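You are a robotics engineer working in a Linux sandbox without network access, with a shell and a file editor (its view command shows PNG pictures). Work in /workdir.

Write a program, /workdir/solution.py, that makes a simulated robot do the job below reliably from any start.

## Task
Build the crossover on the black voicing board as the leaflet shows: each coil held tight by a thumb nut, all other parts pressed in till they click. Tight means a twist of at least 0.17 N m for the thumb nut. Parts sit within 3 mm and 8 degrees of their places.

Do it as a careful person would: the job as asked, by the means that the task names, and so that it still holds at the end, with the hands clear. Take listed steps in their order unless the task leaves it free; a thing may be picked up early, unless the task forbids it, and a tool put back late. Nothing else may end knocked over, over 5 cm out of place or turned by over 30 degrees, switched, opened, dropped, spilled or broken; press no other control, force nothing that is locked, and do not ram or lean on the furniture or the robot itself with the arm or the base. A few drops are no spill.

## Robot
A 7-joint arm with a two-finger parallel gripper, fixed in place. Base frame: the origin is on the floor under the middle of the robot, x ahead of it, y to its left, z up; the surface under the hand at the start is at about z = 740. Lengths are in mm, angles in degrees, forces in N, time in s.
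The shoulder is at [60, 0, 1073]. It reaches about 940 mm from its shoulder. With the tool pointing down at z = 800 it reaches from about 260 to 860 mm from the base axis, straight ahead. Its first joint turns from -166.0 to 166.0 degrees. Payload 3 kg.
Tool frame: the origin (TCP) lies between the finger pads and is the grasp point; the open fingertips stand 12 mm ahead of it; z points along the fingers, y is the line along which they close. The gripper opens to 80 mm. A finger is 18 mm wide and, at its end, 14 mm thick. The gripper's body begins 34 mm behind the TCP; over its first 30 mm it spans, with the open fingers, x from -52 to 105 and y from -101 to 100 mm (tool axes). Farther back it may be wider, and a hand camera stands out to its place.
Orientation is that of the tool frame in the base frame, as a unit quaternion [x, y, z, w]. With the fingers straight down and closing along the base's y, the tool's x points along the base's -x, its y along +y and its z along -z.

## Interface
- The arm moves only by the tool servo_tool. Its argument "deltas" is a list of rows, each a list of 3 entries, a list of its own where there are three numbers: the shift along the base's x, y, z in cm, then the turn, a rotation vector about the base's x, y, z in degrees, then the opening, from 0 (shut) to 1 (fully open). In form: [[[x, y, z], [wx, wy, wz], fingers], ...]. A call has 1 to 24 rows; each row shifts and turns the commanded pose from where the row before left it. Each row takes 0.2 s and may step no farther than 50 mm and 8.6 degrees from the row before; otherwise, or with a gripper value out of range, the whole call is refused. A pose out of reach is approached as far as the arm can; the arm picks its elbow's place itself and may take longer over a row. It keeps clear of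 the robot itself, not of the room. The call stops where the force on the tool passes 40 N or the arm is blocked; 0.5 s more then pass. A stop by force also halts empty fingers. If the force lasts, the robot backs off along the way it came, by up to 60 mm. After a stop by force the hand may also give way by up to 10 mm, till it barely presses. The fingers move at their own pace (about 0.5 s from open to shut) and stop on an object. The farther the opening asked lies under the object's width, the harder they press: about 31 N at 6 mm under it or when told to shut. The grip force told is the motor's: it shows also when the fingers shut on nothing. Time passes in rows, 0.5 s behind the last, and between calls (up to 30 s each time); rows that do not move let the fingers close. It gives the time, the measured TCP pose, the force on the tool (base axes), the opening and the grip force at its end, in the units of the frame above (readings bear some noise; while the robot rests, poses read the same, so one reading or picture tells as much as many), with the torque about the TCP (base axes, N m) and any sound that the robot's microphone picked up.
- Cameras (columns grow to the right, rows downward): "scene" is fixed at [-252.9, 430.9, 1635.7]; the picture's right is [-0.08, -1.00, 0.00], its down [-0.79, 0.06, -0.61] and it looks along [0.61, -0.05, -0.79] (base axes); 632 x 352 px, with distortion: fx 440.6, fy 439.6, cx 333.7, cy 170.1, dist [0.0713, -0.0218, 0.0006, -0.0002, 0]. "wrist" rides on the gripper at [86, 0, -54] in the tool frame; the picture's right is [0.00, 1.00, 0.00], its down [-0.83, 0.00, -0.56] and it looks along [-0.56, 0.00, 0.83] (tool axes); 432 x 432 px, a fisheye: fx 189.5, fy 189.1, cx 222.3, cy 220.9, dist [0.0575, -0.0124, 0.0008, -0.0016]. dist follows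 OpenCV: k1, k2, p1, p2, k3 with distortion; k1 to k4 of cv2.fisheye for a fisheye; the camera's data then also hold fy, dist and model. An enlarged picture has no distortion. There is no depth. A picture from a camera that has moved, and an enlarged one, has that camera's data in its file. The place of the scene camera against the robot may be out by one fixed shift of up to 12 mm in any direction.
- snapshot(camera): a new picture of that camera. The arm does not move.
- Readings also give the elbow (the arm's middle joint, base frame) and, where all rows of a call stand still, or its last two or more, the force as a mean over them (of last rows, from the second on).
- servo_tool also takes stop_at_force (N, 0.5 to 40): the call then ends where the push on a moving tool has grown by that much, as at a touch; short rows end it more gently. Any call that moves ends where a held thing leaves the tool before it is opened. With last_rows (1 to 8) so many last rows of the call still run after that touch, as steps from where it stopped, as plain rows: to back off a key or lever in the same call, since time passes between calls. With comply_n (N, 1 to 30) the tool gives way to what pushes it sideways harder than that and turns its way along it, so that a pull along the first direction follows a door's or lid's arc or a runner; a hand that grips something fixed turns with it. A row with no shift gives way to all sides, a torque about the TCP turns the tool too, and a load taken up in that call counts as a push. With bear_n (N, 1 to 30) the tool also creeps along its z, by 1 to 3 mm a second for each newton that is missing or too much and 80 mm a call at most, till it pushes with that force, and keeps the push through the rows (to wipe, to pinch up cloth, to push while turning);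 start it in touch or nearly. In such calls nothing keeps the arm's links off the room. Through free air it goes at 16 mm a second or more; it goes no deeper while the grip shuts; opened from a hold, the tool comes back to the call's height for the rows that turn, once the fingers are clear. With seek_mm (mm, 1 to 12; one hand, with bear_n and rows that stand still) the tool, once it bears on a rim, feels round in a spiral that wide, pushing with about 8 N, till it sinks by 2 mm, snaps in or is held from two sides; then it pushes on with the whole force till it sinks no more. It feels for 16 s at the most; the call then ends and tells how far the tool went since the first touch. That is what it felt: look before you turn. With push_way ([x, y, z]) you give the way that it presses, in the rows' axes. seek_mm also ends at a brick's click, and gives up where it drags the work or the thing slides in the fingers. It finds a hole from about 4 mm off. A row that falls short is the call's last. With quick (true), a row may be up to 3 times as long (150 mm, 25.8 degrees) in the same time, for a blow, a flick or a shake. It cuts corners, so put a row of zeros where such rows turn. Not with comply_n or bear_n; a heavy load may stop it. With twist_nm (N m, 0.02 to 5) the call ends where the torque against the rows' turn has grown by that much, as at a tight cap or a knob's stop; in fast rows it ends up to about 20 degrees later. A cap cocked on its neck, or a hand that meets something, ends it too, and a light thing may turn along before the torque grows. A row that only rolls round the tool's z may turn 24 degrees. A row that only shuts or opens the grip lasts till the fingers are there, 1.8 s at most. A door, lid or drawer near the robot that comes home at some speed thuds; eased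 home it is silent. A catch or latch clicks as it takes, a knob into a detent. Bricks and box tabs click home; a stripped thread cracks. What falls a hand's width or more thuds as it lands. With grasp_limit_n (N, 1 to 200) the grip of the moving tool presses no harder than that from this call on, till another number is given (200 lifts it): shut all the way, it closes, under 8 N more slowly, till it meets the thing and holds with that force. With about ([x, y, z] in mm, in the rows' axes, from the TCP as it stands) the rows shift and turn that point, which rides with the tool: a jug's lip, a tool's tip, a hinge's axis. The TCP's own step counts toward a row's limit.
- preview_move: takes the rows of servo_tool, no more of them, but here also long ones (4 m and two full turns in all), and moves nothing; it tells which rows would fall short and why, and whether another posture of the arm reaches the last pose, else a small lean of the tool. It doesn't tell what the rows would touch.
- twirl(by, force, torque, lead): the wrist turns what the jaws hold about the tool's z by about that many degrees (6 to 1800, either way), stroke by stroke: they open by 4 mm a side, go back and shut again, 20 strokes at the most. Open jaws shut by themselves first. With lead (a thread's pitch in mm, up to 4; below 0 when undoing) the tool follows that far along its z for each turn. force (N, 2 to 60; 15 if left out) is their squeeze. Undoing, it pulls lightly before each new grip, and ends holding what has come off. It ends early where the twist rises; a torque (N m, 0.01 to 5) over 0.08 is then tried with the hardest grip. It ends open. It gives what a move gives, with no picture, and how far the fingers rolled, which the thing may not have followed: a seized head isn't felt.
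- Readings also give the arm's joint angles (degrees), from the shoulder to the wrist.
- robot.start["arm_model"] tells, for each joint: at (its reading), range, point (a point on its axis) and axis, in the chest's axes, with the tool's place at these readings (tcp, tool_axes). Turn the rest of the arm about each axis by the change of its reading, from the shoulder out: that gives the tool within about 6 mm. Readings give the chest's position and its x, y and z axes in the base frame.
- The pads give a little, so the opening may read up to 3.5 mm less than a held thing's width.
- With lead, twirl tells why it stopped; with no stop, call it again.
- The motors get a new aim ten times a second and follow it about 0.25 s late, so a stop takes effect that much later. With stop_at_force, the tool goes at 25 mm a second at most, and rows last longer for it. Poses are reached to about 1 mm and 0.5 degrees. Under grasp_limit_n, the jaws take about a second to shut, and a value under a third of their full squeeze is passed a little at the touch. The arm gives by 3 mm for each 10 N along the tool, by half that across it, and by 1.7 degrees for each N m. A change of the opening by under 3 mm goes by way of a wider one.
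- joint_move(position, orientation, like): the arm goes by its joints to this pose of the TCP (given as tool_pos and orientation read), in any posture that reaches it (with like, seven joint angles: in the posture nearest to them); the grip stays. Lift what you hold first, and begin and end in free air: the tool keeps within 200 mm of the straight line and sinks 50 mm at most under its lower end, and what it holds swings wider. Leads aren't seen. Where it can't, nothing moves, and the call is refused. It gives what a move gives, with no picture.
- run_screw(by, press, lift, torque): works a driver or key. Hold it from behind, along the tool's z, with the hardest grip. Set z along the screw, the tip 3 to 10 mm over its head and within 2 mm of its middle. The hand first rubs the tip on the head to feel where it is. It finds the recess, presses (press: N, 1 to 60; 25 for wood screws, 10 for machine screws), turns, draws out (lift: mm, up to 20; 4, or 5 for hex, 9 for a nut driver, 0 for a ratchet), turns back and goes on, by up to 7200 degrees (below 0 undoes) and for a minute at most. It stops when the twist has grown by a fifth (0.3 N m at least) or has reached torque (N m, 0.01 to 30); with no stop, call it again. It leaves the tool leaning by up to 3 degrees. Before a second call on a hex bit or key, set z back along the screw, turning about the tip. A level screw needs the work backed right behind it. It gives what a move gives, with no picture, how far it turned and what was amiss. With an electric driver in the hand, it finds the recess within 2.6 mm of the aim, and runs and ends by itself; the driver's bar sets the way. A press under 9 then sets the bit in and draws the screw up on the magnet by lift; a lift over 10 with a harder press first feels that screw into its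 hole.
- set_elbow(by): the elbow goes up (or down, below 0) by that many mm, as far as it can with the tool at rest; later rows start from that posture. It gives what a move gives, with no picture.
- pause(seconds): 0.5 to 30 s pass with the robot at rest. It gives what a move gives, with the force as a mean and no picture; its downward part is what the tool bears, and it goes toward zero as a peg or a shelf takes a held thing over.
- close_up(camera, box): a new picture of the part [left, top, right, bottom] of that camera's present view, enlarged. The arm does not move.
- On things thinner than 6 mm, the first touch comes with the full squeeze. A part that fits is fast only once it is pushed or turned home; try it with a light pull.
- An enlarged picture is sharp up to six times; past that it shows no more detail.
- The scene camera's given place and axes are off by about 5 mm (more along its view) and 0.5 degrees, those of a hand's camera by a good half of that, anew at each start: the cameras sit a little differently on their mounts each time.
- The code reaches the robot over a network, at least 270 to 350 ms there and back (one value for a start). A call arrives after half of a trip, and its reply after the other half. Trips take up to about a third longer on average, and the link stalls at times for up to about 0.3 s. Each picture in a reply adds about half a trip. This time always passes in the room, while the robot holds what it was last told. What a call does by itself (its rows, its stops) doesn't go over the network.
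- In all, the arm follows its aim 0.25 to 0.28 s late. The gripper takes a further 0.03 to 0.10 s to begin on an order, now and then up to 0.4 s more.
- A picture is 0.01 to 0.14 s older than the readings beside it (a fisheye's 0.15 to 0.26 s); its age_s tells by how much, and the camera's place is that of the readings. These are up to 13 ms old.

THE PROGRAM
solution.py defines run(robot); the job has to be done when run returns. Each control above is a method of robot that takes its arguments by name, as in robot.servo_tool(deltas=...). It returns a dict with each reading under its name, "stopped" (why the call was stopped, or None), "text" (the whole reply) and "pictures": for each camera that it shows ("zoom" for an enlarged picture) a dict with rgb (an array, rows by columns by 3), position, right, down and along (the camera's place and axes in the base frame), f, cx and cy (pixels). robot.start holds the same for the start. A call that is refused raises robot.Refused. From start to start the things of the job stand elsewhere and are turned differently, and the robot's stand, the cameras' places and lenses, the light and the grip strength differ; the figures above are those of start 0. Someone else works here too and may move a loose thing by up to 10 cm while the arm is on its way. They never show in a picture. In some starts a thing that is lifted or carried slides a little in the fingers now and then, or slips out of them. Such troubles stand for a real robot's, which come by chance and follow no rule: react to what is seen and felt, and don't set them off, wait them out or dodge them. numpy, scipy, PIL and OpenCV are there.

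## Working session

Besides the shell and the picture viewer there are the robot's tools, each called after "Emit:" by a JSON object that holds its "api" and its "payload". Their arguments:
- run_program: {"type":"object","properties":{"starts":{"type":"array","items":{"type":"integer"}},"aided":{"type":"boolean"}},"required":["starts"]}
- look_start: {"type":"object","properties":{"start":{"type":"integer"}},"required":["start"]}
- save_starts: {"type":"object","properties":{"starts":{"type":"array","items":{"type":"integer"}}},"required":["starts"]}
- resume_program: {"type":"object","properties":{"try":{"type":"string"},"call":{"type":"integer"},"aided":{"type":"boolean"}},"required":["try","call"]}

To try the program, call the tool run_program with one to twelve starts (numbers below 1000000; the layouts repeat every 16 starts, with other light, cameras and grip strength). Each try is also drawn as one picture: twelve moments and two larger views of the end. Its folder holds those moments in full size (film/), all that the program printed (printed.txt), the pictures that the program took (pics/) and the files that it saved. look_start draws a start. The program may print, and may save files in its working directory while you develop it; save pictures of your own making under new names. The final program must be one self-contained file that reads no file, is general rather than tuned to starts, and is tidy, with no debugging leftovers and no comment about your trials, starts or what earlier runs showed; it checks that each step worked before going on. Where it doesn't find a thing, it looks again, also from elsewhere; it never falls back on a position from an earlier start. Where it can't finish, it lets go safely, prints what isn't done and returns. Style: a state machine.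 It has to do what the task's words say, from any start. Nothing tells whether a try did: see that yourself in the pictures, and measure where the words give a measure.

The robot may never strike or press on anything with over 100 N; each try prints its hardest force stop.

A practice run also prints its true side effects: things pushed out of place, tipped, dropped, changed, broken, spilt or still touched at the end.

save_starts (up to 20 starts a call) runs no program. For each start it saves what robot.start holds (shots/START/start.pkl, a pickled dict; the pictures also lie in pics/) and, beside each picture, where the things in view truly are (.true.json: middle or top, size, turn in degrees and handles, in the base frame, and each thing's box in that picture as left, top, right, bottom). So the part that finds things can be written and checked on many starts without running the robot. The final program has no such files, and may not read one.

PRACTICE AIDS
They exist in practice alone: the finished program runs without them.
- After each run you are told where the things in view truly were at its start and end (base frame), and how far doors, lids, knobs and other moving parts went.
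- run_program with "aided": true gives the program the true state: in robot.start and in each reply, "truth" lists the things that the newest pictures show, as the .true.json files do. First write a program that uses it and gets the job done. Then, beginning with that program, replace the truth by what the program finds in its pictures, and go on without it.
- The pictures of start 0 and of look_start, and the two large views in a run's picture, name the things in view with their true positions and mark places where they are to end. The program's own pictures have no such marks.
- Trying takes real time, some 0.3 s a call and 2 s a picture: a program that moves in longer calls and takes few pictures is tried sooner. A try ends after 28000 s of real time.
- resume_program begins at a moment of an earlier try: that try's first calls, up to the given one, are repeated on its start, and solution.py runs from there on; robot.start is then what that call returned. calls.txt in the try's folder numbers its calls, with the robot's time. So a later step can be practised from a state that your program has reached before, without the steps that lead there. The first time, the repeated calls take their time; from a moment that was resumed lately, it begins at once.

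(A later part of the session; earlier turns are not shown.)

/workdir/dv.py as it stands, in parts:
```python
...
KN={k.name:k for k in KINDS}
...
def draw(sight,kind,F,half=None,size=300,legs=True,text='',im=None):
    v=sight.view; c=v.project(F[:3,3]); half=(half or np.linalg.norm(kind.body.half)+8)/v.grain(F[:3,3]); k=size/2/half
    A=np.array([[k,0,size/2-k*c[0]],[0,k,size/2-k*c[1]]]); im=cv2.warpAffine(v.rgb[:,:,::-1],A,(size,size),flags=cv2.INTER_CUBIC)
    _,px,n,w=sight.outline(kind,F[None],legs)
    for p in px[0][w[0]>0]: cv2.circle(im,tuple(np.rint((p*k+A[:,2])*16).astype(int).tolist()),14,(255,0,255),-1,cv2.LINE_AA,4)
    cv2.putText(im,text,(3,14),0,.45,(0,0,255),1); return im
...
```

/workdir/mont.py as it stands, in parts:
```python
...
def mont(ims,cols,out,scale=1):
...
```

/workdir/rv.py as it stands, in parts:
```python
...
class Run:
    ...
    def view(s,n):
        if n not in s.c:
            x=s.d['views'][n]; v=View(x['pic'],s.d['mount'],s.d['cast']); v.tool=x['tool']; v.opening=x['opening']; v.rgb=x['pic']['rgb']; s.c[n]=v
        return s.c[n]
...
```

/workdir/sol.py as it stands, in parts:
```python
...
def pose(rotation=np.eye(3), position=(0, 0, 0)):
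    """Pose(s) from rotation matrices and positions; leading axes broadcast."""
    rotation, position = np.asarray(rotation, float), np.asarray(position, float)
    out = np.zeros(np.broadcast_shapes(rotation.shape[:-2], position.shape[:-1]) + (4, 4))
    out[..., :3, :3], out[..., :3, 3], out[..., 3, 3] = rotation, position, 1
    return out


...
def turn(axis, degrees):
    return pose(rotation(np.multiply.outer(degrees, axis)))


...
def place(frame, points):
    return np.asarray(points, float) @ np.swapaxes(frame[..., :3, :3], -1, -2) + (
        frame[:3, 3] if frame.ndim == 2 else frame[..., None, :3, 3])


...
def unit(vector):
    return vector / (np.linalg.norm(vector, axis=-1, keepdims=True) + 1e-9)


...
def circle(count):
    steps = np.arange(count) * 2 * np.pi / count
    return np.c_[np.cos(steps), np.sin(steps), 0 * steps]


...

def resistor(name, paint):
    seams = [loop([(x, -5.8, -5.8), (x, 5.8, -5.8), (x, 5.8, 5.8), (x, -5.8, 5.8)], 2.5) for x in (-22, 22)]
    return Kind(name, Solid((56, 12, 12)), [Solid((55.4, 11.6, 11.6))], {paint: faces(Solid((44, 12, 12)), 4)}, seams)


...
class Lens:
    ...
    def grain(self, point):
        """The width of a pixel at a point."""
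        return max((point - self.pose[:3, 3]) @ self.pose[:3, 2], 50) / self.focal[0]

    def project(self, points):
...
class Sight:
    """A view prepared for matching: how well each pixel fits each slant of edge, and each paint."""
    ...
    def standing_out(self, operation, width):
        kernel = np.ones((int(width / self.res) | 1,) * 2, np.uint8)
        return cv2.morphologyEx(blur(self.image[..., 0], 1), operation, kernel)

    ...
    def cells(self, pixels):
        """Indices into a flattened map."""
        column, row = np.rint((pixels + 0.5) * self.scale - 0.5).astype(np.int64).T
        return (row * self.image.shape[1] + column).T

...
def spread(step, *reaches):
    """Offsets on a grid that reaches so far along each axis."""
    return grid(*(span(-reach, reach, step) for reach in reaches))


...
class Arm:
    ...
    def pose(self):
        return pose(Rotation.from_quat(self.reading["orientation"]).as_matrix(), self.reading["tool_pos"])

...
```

```bash
cd /workdir && cat rv.py dv.py mont.py | head -70; python3 - <<'E'
from rv import *
import cv2
ims=[]
for run,kind in (('029_start0','cream coil'),('029_start9','orange coil')):
    r=Run(run)
    ev=[e for e in r.ev('locate') if e['kind']==kind]
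    row=[]
    for e in ev[:3]:
        t=[x for x in e['truth'] if x['name']==kind]
        print(run,e['views'],t and t[0]['tilt'])
        row.append(cv2.resize(r.d['views'][e['views'][0]]['pic']['rgb'],(400,400)))
    while len(row)<3: row.append(0*row[0])
    ims.append(np.hstack(row))
cv2.imwrite('tmp/a.png',np.vstack(ims)[...,::-1])
E
```

```text
from dv import *
import glob
class Run:
    def __init__(s,name):
        s.dir=glob.glob(f'/workdir/runs/{name}')[0]; s.d=d=pickle.load(open(s.dir+'/data.pkl','rb')); s.B=d['board']; s.events=d['events']; s.c={}
    def view(s,n):
        if n not in s.c:
            x=s.d['views'][n]; v=View(x['pic'],s.d['mount'],s.d['cast']); v.tool=x['tool']; v.opening=x['opening']; v.rgb=x['pic']['rgb']; s.c[n]=v
        return s.c[n]
    def ev(s,tag): return [e for e in s.events if e['tag']==tag]
    def bench(s):
        b=Bench(s.B); b.leaflet=s.d['leaflet']; b.rebuild(); return b
def flat(v,F,hu,hv,res):
    P=place(F,grid(np.arange(hv,-hv-res/2,-res),np.arange(-hu,hu+res/2,res),[0])[:,[1,0,2]]); n=len(np.arange(-hu,hu+res/2,res))
    return cv2.remap(v.rgb[:,:,::-1],v.project(P).reshape(-1,n,2).astype(np.float32),None,cv2.INTER_CUBIC)
import os; os.environ['OPENBLAS_NUM_THREADS']='1'
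import sol,pickle,numpy as np,cv2,time,sys
from sol import *
from mont import mont
np.set_printoptions(precision=2,suppress=True,linewidth=170)
cal=pickle.load(open('/workdir/tmp/cal.pkl','rb'))
KN={k.name:k for k in KINDS}
def load(s):
    d=pickle.load(open(f'/workdir/runs/012_start{s}/data.pkl','rb')); B,M=cal[s]; allp=[]
    for x in d['data']:
        v=x['view']=View(x['pic']); v.pose=v.given@M; v.rgb=x['pic']['rgb']
        if x['tag']=='survey':
            P=place(B,grid(span(-450,-180,5),span(-220,130,5),[-18])); allp.append(sample(v.image,v.project(P[v.shows(P)])))
    T=np.concatenate(allp); cast=np.median(T,0)
    for x in d['data']:
        x['view'].image-=cast*(0,1,1)
    return d,B
def tframe(t):
    k=KN[t['name']]; return pose(position=np.array(t['centre'])+(0,0,3.5 if k.pitch and not t['tilt'] else 0))@turn(Z,t['yaw'])
def draw(sight,kind,F,half=None,size=300,legs=True,text='',im=None):
    v=sight.view; c=v.project(F[:3,3]); half=(half or np.linalg.norm(kind.body.half)+8)/v.grain(F[:3,3]); k=size/2/half
    A=np.array([[k,0,size/2-k*c[0]],[0,k,size/2-k*c[1]]]); im=cv2.warpAffine(v.rgb[:,:,::-1],A,(size,size),flags=cv2.INTER_CUBIC)
    _,px,n,w=sight.outline(kind,F[None],legs)
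    for p in px[0][w[0]>0]: cv2.circle(im,tuple(np.rint((p*k+A[:,2])*16).astype(int).tolist()),14,(255,0,255),-1,cv2.LINE_AA,4)
    cv2.putText(im,text,(3,14),0,.45,(0,0,255),1); return im
def blocker(bench,r):
    back=inverse(pose(Rotation.from_quat(r['orientation']).as_matrix(),r['tool_pos'])); sol_=finger_solids(r['gripper_width'])+list(HAND_BODY[:1])
    return lambda p,e: bench.hides(p,e)|np.any([s.hides(place(back,p),place(back,e),0.5) for s in sol_],0)
import cv2,sys,numpy as np
def mont(ims,cols,out,scale=1):
    ims=[cv2.imread(x) if isinstance(x,str) else x for x in ims]
    if scale!=1: ims=[cv2.resize(i,None,fx=scale,fy=scale,interpolation=cv2.INTER_AREA if scale<1 else cv2.INTER_CUBIC) for i in ims]
    h=max(i.shape[0] for i in ims); w=max(i.shape[1] for i in ims)
    rows=(len(ims)+cols-1)//cols
    M=np.zeros((h*rows,w*cols,3),np.uint8)
    for k,i in enumerate(ims):
        if i.ndim==2: i=np.dstack([i]*3)
        M[k//cols*h:k//cols*h+i.shape[0],k%cols*w:k%cols*w+i.shape[1]]=i
    cv2.imwrite(out,M)
if __name__=='__main__':
    mont(sys.argv[3:],int(sys.argv[1]),'/workdir/tmp/a.png',float(sys.argv[2]))
029_start0 [38, 39] 0
029_start0 [48, 49] 44
029_start0 [48, 49] 44
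029_start9 [88, 89] 0
029_start9 [98, 99] 0
```

```bash
cd /workdir && awk '/INDUCED DROP cream/{f=1} f' runs/029_start0/log.txt | grep -v "unwound" | cut -c1-170 | head -24; awk '/INDUCED DROP orange/{f=1} f' runs/029_start9/log.txt | grep -v "unwound" | cut -c1-170 | head -24; ls runs/029_start0/film | head -20
```

```text
    INDUCED DROP cream coil [-109.6   59.7   67.3] yaw 150 tilt 0
    fell TRUE [-25.8  15.9 -70.1] yaw -72 tilt 44
carry: induced drop
> recover t=609 j3=17
> survey t=612 j3=18
    scan [40, 41, 42, 43, 44, 45, 46, 47] orange  0.84, thumb n 0.83, thumb n 0.80, grey co 0.79, thumb n 0.72, red cap 0.70, blue ca 0.66, yellow  0.65, round c 0.47, ro
> inspect t=673 j3=-9
    scan [48, 49] cream c 0.16, cream c 0.15 3s
    locate cream coil 0.50 [-134.4   74.7   28.3] yaw 80 tilt 137 TRUE [0.1 0.2 0.2] yaw -91 tilt 44 4s
    locate cream coil 0.50 [-134.5   74.8   28. ] yaw 80 tilt 137 TRUE [0.2 0.1 0.4] yaw -91 tilt 44 4s
    way aside [-330.6 -170.    10. ] yaw 39 tilt 90 56.0 [ 0. -0.  2.] [ 589.   64. -285.   43.   16.  -18.] [ 500.   96. -304.  -13.    5.   22.] 15s
> pick t=737 j3=2
    w 54.7 grip [-0.28 -0.    1.7 ]
> set_down t=771 j3=14
      servo 8 [-0.85  0.37 -0.29] [-0.4 -0.1  0.2] F [0.3, -0.2, 1.1] w 54.7   row 7: FORCE
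> inspect t=786 j3=-6
    scan [50, 51] cream c 0.53, thumb n 0.42, grey co 0.15 2s
    locate cream coil 0.51 [-331.  -169.6    9.7] yaw 129 tilt 90 TRUE [-0.2  0.3 -0.2] yaw -90 tilt 90 3s
    way fit 56.0 [-12.  -0.  12.] [ 483.   97. -301.  -13.   -7.  -29.] [ 569.   62. -286.   73.  -57.   18.] 2s
> pick t=798 j3=5
    w 54.8 grip [-12.34  -0.    11.88]
    hand 52 0.77 [0. 0. 0.] [-0.  0.  0.] TRUE [-0.5 -0.5  0.2] yaw -11 tilt 180 | expected 
> insert t=831 j3=-39
      servo 22 [ 0.94  0.25 37.56] [ 0.1 -0.1 -0. ] F [0.2, 0.3, -1.9] w 54.8   row 4: FORCE
    INDUCED DROP orange coil [-91.7  68.7  66.2] yaw -12 tilt 0
    fell TRUE [-211.3  -24.4  -94.8] yaw -135 tilt 0
carry: induced drop
> recover t=1391 j3=-7
> survey t=1394 j3=-7
    scan [90, 91, 92, 93, 94, 95, 96, 97] thumb n 0.82, orange  0.79, thumb n 0.79, thumb n 0.73, blue ca 0.68, red cap 0.68, yellow  0.65, grey co 0.63, round c 0.63, ro
> inspect t=1448 j3=-12
    scan [98, 99] orange  0.78, thumb n 0.76 2s
    locate orange coil 0.77 [-193.4   87.8   -7. ] yaw 42 tilt 0 TRUE [-109.7  -43.7   12.5] yaw 81 tilt 0 1s
    locate thumb nut 0.64 [-224.9  116.9  -11. ] yaw 46 tilt 0 TRUE [22.8 -5.6  0.5] yaw -122 tilt 0 0s
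    way fit 46.0 [-0. -0.  4.] [ 670.   77. -318.   10.    0.   -0.] [ 572.   64. -300.   11.    0.   -0.] 2s
> pick t=1486 j3=2
    w 45.5 grip [-0.37 -0.    3.66]
    hand 100 0.60 [0. 0. 0.] [0. 0. 0.] TRUE [ 0.5 -0.   1.2] yaw 15 tilt 180 | expected 
> insert t=1510 j3=-6
      servo 20 [ 0.69  0.27 21.9 ] [-0.1  0.2  0.3] F [0.3, -0.6, 0.6] w 45.5   row 10: FORCE
      servo 8 bear_n=8 seek_mm=4 [0.26 0.42 0.  ] [-0.2 -0.3 -0.1] F [-0.64, -0.97, 3.16] w 45.5   row 8: it sank and bears again, or is held from two sides
    seat TRUE [-0.3  0.5  0.5] yaw 15 tilt 180
    check 101 0.67 0.5 TRUE [-0.3  0.5  0.5] yaw 15 tilt 180
L2: the orange coil is in place
> inspect t=1528 j3=-5
    scan [102, 103] thumb n 0.59, grey co 0.48 1s
    locate grey coil 0.49 [-398.    24.3   -8.5] yaw 44 tilt 0 TRUE [-0.6  0.7 -0. ] yaw -37 tilt 0 0s
    way fit 36.0 [ 0. -0.  6.] [ 751.   93. -318.   -4.   -0.   -7.] [ 555.   57. -300.  138.    5.    6.] 1s
00_0s.png
01_50s.png
02_89s.png
03_184s.png
04_301s.png
05_466s.png
06_640s.png
07_926s.png
08_1206s.png
09_1578s.png
10_1866s.png
11_2191s.png
```

View /workdir/tmp/a.png

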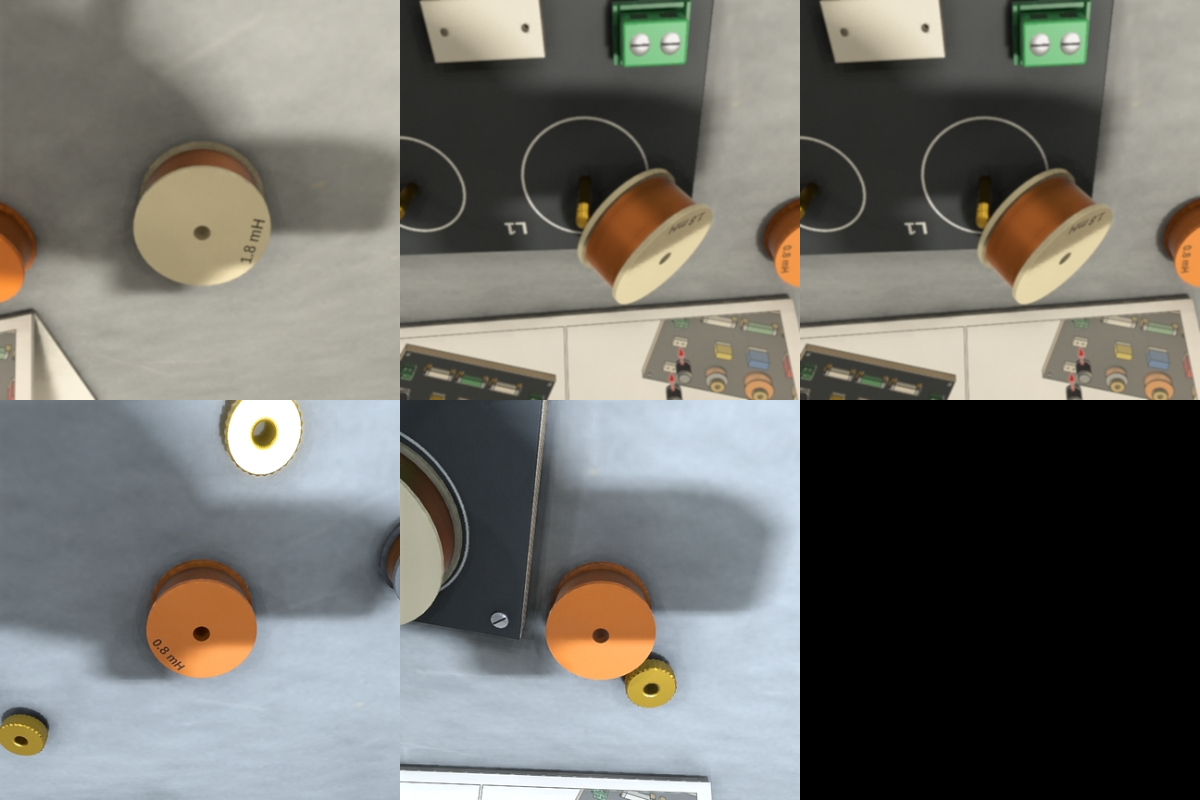

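```bash
cd /workdir && python3 - <<'E'
from rv import *
ims=[]
for s in (0,2,9,11):
    r=Run(f'029_start{s}')
    for e in [e for e in r.ev('locate') if 'resistor' in e['kind'] and e['score']>0.35][:5]:
        for n in e['views'][:2]:
            v=r.view(n); c=v.project(e['frame'][:3,3]); half=34/v.grain(e['frame'][:3,3]); k=100/half
            A=np.array([[k,0,100-k*c[0]],[0,k,100-k*c[1]]]); im=cv2.warpAffine(v.rgb[:,:,::-1],A,(200,200),flags=cv2.INTER_CUBIC)
            cv2.putText(im,f'{s}:{n} {v.grain(e["frame"][:3,3]):.2f}',(3,12),0,.4,(0,0,255),1); ims.append(im)
mont(ims[:32],8,'tmp/a.png')
E
```

```text
(no output)
```

View /workdir/tmp/a.png

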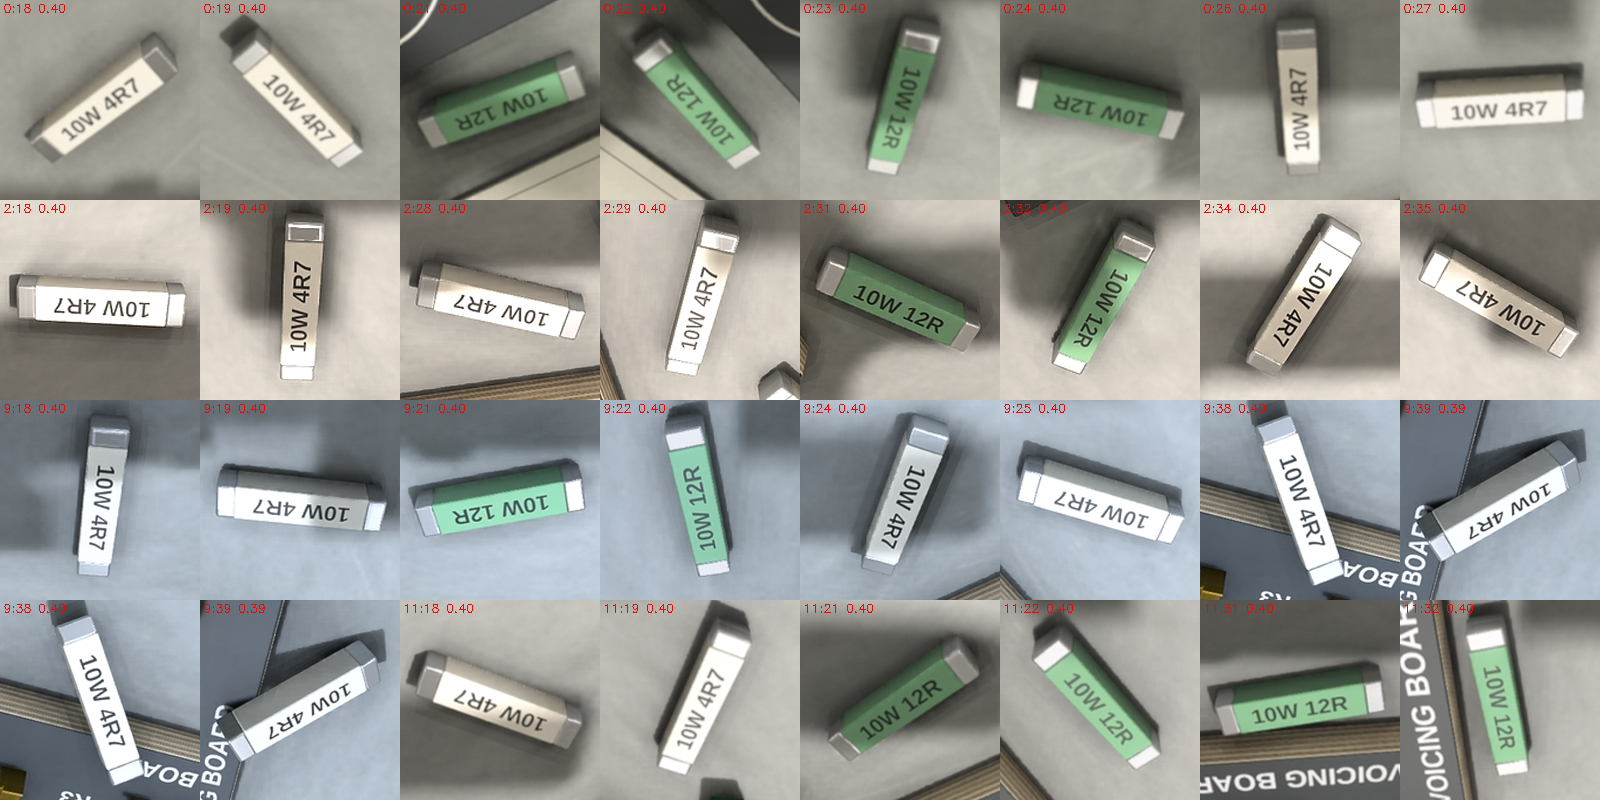

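```bash
cd /workdir && for p in "2 fingers.met" "5 fingers.met" "4 did.not.get" "7 closed.to" "8 left.the.tool"; do set -- $p; echo "=== $1"; grep -v unwound runs/029_start$1/log.txt | grep -m1 -B6 -A7 "$2" | cut -c1-190; done
```

```text
=== 2
> inspect t=668 j3=9
    scan [50, 51] orange  0.75 1s
    locate orange coil 0.76 [-189.6  203.9   -7. ] yaw 44 tilt 0 TRUE [-0.2  0.9  0.2] yaw 112 tilt 0 1s
    way fit 46.0 [-0. -0.  4.] [ 713.   61. -318.  -17.    0.   -0.] [ 543.   48. -300.  -18.    0.   -0.] 2s
> pick t=680 j3=16
      servo 8 [406.1 624.3 774.6] F [0.6, -0.1, -0.2] w 55.7   row 5: FORCE
pick: the fingers met something
> recover t=696 j3=3
> look_around t=698 j3=4
    scan [52, 53] orange  0.73, grey co 0.15 2s
> inspect t=710 j3=13
    scan [54, 55] orange  0.77 1s
    locate orange coil 0.74 [-140.8  184.2   -7. ] yaw 42 tilt 0 TRUE [-0.2  0.   0.2] yaw 112 tilt 0 1s
    way fit 46.0 [-0. -0.  4.] [ 682.   58. -318.   -1.    0.   -0.] [ 543.   48. -300.  117.    0.   -0.] 2s
=== 5
    locate white resistor 0.57 [  -2.6 -126.4  -12. ] yaw 179 tilt 0 TRUE [-0.3  0.7  0.4] yaw 0 tilt 0 0s
    locate white resistor 0.15 [-26.6 -95.    6.4] yaw 180 tilt 12 TRUE [ 23.8 -30.7 -18.1] yaw -1 tilt 0 16s
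    locate white resistor 0.15 [ 19.6 -96.1   6. ] yaw 180 tilt 0 TRUE [-22.5 -29.6 -17.6] yaw -1 tilt 0 15s
    way aside [ 405. -110.  -12.] yaw 180 tilt 0 56.0 [-0. -0.  8.] [ 406.   17. -319.  -18.    0.    0.] [ 498.  -36. -319.   36.   -0.    0.] 10s
> pick t=278 j3=-10
      servo 6 [449.  118.  762.8] F [-0.7, 0.2, -0.1] w 66.1   row 6: FORCE
pick: the fingers met something
> recover t=319 j3=-9
> look_around t=322 j3=-16
    scan [30, 31] termina 0.69, green r 0.48, white r 0.45, grey co 0.18, white r 0.16 4s
> inspect t=340 j3=-20
    scan [32, 33] termina 0.75, green r 0.45, white r 0.45 2s
    locate white resistor 0.49 [ -69.3 -139.9  -12. ] yaw 179 tilt 0 TRUE [0.4 0.2 0.4] yaw 0 tilt 0 0s
    way fit 12.0 [-0. -0.  8.] [ 418.   26. -319.   63.    0.    0.] [ 483.   22. -297.   68.    0.   -0.] 2s
=== 4
    locate round capacitor 0.51 [ 405.  -100.5   -5.7] yaw -9 tilt 90 TRUE [-0.8 -0.6  0.1] yaw 180 tilt 90 2s
> find_legs t=1850 j3=-3
    legs 0.32 [ 404.8 -100.1   -5.6] yaw -9 tilt 90 x [-0.15 -0.98  0.1 ] TRUE [-0.6 -1.  -0. ] yaw 179 tilt 90
    way fit 25.0 [ 4. -0. 10.] [ 458.  -39. -317.  211.   23.  -38.] [ 532.   -1. -278.  175.    4.   45.] 1s
> pick t=1880 j3=-0
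      servo 22 [ 417.4 -291.4  827.1] F [-0.1, -0.9, 0.8] w 34.5  SHORT 
pick: the hand did not get to its place
> recover t=1893 j3=38
> look_around t=1896 j3=43
    scan [100, 101] round c 0.48, round c 0.24 1s
> inspect t=1928 j3=-21
    scan [102, 103] round c 0.51 1s
    locate round capacitor 0.50 [267.8   8.7   9.3] yaw 154 tilt 90 TRUE [ 138.5 -103.1  -14.9] yaw 17 tilt 90 2s
> find_legs t=1947 j3=28
=== 7
      servo 8 [-0.33  1.59 -0.2 ] [-0.1 -0.   0.1] F [-0.2, 0.0, 0.9] w 13.5   row 6: FORCE
> inspect t=956 j3=2
    scan [55, 56] termina 0.67 2s
    locate terminal block 0.67 [ 384.6 -128.2   -7. ] yaw -30 tilt 90 TRUE [ 0.4 -0.4  0.2] yaw 34 tilt 90 1s
    way aside [ 385.1 -130.    -7. ] yaw -30 tilt 90 14.0 [-0. -0.  4.] [ 502.  -40. -318.  100.    0.    0.] [ 501.  -40. -318.  100.    0.    0.] 17s
> pick t=975 j3=-4
pick: the fingers closed to 0.1 mm on the terminal block
> recover t=1011 j3=-2
> look_around t=1014 j3=-2
    scan [57, 58] round c 0.66, yellow  0.66, termina 0.63 3s
> inspect t=1030 j3=-31
    scan [59, 60] termina 0.68 2s
    locate terminal block 0.75 [ 368.3 -176.6   -7. ] yaw -29 tilt 90 TRUE [0.6 0.1 0.2] yaw -86 tilt 90 1s
    way aside [ 395.1 -140.    -7. ] yaw -30 tilt 90 14.0 [-0. -0.  4.] [ 455.  -42. -318.  103.    0.    0.] [ 500.  -41. -318.  101.    0.    0.] 17s
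=== 8
> inspect t=612 j3=-7
    scan [50, 51] orange  0.77 2s
    locate orange coil 0.77 [-224.1   57.6   -7. ] yaw 45 tilt 0 TRUE [0.9 0.5 0.5] yaw 68 tilt 0 1s
    way fit 46.0 [-0. -0.  4.] [ 721.   72. -319.    3.    0.   -0.] [ 656.   57. -301.   63.    0.   -0.] 2s
> pick t=659 j3=2
    w 45.5 grip [-0.4  -0.    3.81]
      servo 24 [-181.31    1.44   55.1 ] [  0.2  -0.2 -41.4] F [0.4, 0.2, -0.6] w 0.0   row 7: the held thing left the tool
carry: stopped in row 7: the held thing left the tool; the commanded pose is now the measured one
> recover t=675 j3=-4
> survey t=678 j3=-4
    scan [52, 53, 54, 55, 56, 57, 58, 59] thumb n 0.77, thumb n 0.77, orange  0.74, thumb n 0.73, red cap 0.71, blue ca 0.70, yellow  0.65, round c 0.65, grey co 0.63, round c 0.48, orange  
> inspect t=738 j3=-3
    scan [60, 61] orange  0.76 2s
    locate orange coil 0.76 [-220.1   61.4   -7. ] yaw 42 tilt 0 TRUE [0.5 0.2 0.5] yaw 64 tilt 0 1s
```

```bash
cd /workdir && grep -h -A8 "INDUCED DOUBT" runs/029_start{0,2,4,10}/log.txt | grep -v unwound | cut -c1-170 | head -44; grep -c "pop" runs/029_start*/log.txt; grep -h " pop" runs/029_start*/log.txt | cut -c1-200
```

```text
    INDUCED DOUBT
C1: the red capacitor is in place
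> press t=1763 j3=8
      servo 5 [305.4 429.8 810.4] F [0.3, 0.2, 0.0] w 0.0   row 5: FORCE
      servo 8 bear_n=16 [305.3 429.8 810.3] F [-2.61, -3.69, 15.03] w 0.0   
      servo 5 [416.5 245.  794.7] F [-0.1, -0.1, 0.3] w 0.0   row 5: FORCE
      servo 8 bear_n=16 [416.6 245.  794.6] F [-1.83, -3.28, 15.41] w 0.0   
      servo 5 [229.6 442.4 794.4] F [0.0, -0.4, 0.1] w 0.0   row 5: FORCE
      servo 8 bear_n=16 [229.8 442.6 794.4] F [-1.8, -4.86, 15.51] w 0.0   
--
    INDUCED DOUBT
R2: the green resistor is in place
> press t=372 j3=10
      servo 5 [350.  295.7 786.1] F [-1.5, -2.7, 5.5] w 0.0   row 5: FORCE
      servo 8 bear_n=16 [350.2 295.8 786. ] F [-3.4, -3.33, 15.3] w 0.0   
      servo 5 [300.3 345.3 786.2] F [0.7, -0.5, -0.4] w 0.0   row 5: FORCE
      servo 8 bear_n=16 [300.3 345.4 786. ] F [-2.34, -4.16, 15.17] w 0.0   
> inspect t=398 j3=5
    scan [34, 35] white r 0.44, grey co 0.14 2s
--
    INDUCED DOUBT
LOW: the terminal block is in place
> press t=456 j3=-6
      servo 5 [523.7 250.4 794.5] F [0.1, -0.6, 2.3] w 0.0   row 5: FORCE
      servo 8 bear_n=16 [523.8 250.5 794.5] F [-5.33, -2.55, 15.06] w 0.0   
      servo 5 [458.3  42.3 786.6] F [-0.3, 0.9, 0.2] w 0.0   row 5: FORCE
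      servo 8 bear_n=16 [458.4  42.3 786.2] F [-3.75, -2.07, 15.41] w 0.0   
      servo 5 [457.2 112.3 786.5] F [-0.8, 0.5, 0.2] w 0.0   row 5: FORCE
      servo 8 bear_n=16 [457.5 112.4 786.2] F [-4.78, -1.2, 15.78] w 0.0   
--
    INDUCED DOUBT
C4: the round capacitor is in place
> press t=2331 j3=37
      servo 5 [587.7  -6.9 816.5] F [0.0, 0.7, -0.3] w 0.0   row 5: FORCE
      servo 8 bear_n=16 [588.   -6.9 816.3] F [-2.48, 0.47, 14.77] w 0.0   
      servo 5 [519.6  64.8 800.1] F [-0.1, -0.7, 0.5] w 0.0   row 5: FORCE
      servo 8 bear_n=16 [520.2  64.4 799.3] F [-4.76, -1.17, 15.13] w 0.0   
      servo 5 [519.4 122.6 804.5] F [0.1, -0.5, 0.0] w 0.0   row 5: FORCE
--
    INDUCED DOUBT
C3: the yellow capacitor is in place
> press t=2021 j3=-6
      servo 5 [ 306.4 -357.   800.5] F [-0.3, -0.2, -0.2] w 0.0   row 5: FORCE
      servo 8 bear_n=16 [ 306.7 -356.9  799.2] F [-1.33, 5.68, 15.12] w 0.0   
runs/029_start0/log.txt:0
runs/029_start1/log.txt:0
runs/029_start10/log.txt:0
runs/029_start11/log.txt:0
runs/029_start2/log.txt:0
runs/029_start3/log.txt:0
runs/029_start4/log.txt:0
runs/029_start5/log.txt:0
runs/029_start6/log.txt:0
runs/029_start7/log.txt:0
runs/029_start8/log.txt:0
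runs/029_start9/log.txt:0
```

```bash
cd /workdir && cat src/c_view.py | sed -n 1,75p && cat > t12.py <<'E'
from rv import *
def label(kind):
    if kind.body.round:
        R=kind.body.half[0]; return np.vstack([circle(120)*R*k+Z*kind.body.half[2] for k in np.linspace(0.6,0.85,7)])
    return spread(0.5,17,3,0)+Z*5.8
def ink(view,kind,frame,th):
    sight=Sight(view,frame[:3,3],res=0.35)
    s=sight.standing_out(cv2.MORPH_BLACKHAT,2.5).take(sight.cells(view.project(place(frame,label(kind)))),mode='clip')
    return s
res={}; ims=[]
for run in sorted(glob.glob('runs/029_start*')):
    r=Run(run[5:])
    for e in r.ev('locate'):
        k=KN[e['kind']]
        if e['score']<0.35 or not('coil' in k.name or 'resis' in k.name): continue
        for n in e['views']:
            v=r.view(n)
            for a in ((0,) if k.body.round else (0,90,270)):
                F=e['frame']@turn(X,a)
                if k.body.round and F[2,2]<0.99: continue
                c=unit(v.pose[:3,3]-F[:3,3])@F[:3,2]
                if c<0.45: continue
                s=ink(v,k,F,0)
                res.setdefault((k.name,a>0),[]).append([(s>0.05).mean(),(s>0.1).mean(),np.percentile(s,97),np.percentile(s,99)])
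                if k.name=='grey coil' and len(ims)<24: ims.append(draw(Sight(v,F[:3,3]),k,F,size=200,text=f'{np.percentile(s,97):.2f}'))
for k,v in res.items():
    v=np.array(v); print(k,len(v),'min',v.min(0).round(3),'2nd',np.sort(v,0)[min(2,len(v)-1)].round(3),'med',np.median(v,0).round(3),'max',v.max(0).round(3))
mont(ims,8,'tmp/a.png')
E
python3 build.py >/dev/null; sed -i 's/precision=2/precision=3/' dv.py; python3 t12.py; sed -i 's/precision=3/precision=2/' dv.py
```

```text
# ---------------------------------------------------------------- pictures

def blur(image, sigma):
    return cv2.GaussianBlur(image, (0, 0), sigma)


def sample(image, pixels):
    """Bilinear samples of an image at pixels of any shape; zero outside of it."""
    flat = np.ascontiguousarray(pixels, np.float32).reshape(-1, 2)
    padded = np.resize(flat, (len(flat) // 1024 + 1, 1024, 2))
    values = cv2.remap(image, padded, None, cv2.INTER_LINEAR).reshape(padded.size // 2, -1)
    return values[:len(flat)].reshape(pixels.shape[:-1] + image.shape[2:])


def peak(response):
    """Column and row of a map's maximum, between the pixels, and its value."""
    row, column = np.unravel_index(response.argmax(), response.shape)
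    padded = np.pad(response, 1, mode="reflect")
    lines = padded[row + 1, column:column + 3], padded[row:row + 3, column + 1]
    offsets = [0.5 * (a - c) / min(a - 2 * b + c, -1e-9) for a, b, c in lines]
    return np.add((column, row), offsets), response[row, column]


class Lens:
    """Where a camera stands and how it projects."""

    def __init__(self, picture):
        left, _, right = np.linalg.svd(np.array([picture[k] for k in ("right", "down", "along")], float).T)
        self.given = self.pose = pose(left @ right, picture["position"])
        self.focal = np.array([picture["f"], picture.get("fy", picture["f"])])
        self.middle = np.array([picture["cx"], picture["cy"]]) - 0.4
        self.model, self.dist = picture.get("model"), picture.get("dist")

    def grain(self, point):
        """The width of a pixel at a point."""
        return max((point - self.pose[:3, 3]) @ self.pose[:3, 2], 50) / self.focal[0]

    def project(self, points):
        local = (points - self.pose[:3, 3]) @ self.pose[:3, :3]
        plane, k = local[..., :2], self.dist
        if self.model == "fisheye":
            radius = np.linalg.norm(plane, axis=-1, keepdims=True) + 1e-9
            theta = np.arctan2(radius, local[..., 2:])
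            plane = plane / radius * theta * np.polyval([*k[::-1], 1], np.minimum(theta, 1.5) ** 2)
        else:
            plane = plane / np.maximum(local[..., 2:], 1e-3)
            if k is not None:
                plane = plane * np.polyval([k[1], k[0], 1], np.minimum(np.sum(plane ** 2, -1, keepdims=True), 2))
        return plane * self.focal + self.middle


class View(Lens):
    """A picture as log brightness and two colour ratios, which shadows hardly change."""

    def __init__(self, picture, mount=np.eye(4), cast=0, tool=None, opening=None):
        super().__init__(picture)
        self.pose, self.tool, self.opening = self.given @ mount, tool, opening
        red, green, blue = np.log(picture["rgb"].astype(np.float32) + 12).transpose(2, 0, 1)
        self.image = np.dstack([(red + green + blue) / 3, red - green, blue - green]) - np.float32(cast)
        self.size = np.array(red.shape[::-1])

    def shows(self, points, margin=2):
        pixels = self.project(points)
        inside = (pixels >= margin) & (pixels < self.size - 1 - margin)
        return inside[..., 0] & inside[..., 1]

    def behind_fingers(self, points):
        back = inverse(self.tool)
        points, eye = place(back, points), place(back, self.pose[:3, 3])
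        return np.any([solid.hides(points, eye, -0.8) for solid in finger_solids(self.opening)], 0)

    def flatten(self, frame, us, vs):
        """The picture laid on the plane z = 0 of a frame, rows along v and columns along u, and the plane's points."""
        points = place(frame, grid(vs, us, [0])[:, [1, 0, 2]]).reshape(len(vs), len(us), 3)
('white resistor', False) 58 min [0.521 0.435 0.33  0.37 ] 2nd [0.546 0.44  0.372 0.405] med [0.596 0.517 0.546 0.627] max [0.679 0.605 1.117 1.188]
('green resistor', False) 66 min [0.521 0.385 0.257 0.287] 2nd [0.569 0.424 0.298 0.315] med [0.603 0.498 0.44  0.479] max [0.687 0.602 0.802 0.846]
('green resistor', True) 20 min [0. 0. 0. 0.] 2nd [0. 0. 0. 0.] med [0.    0.    0.019 0.032] max [0.203 0.07  0.122 0.135]
('white resistor', True) 14 min [0. 0. 0. 0.] 2nd [0. 0. 0. 0.] med [0.    0.    0.001 0.003] max [0.106 0.018 0.09  0.109]
('cream coil', False) 16 min [0.052 0.035 0.113 0.19 ] 2nd [0.054 0.038 0.134 0.235] med [0.062 0.053 0.3   0.489] max [0.082 0.073 0.699 0.932]
('orange coil', False) 24 min [0.    0.    0.004 0.005] 2nd [0.048 0.027 0.089 0.155] med [0.069 0.06  0.274 0.43 ] max [0.074 0.065 0.433 0.557]
('grey coil', False) 14 min [0.057 0.027 0.097 0.139] 2nd [0.067 0.048 0.128 0.166] med [0.074 0.062 0.206 0.278] max [0.082 0.071 0.359 0.447]
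```

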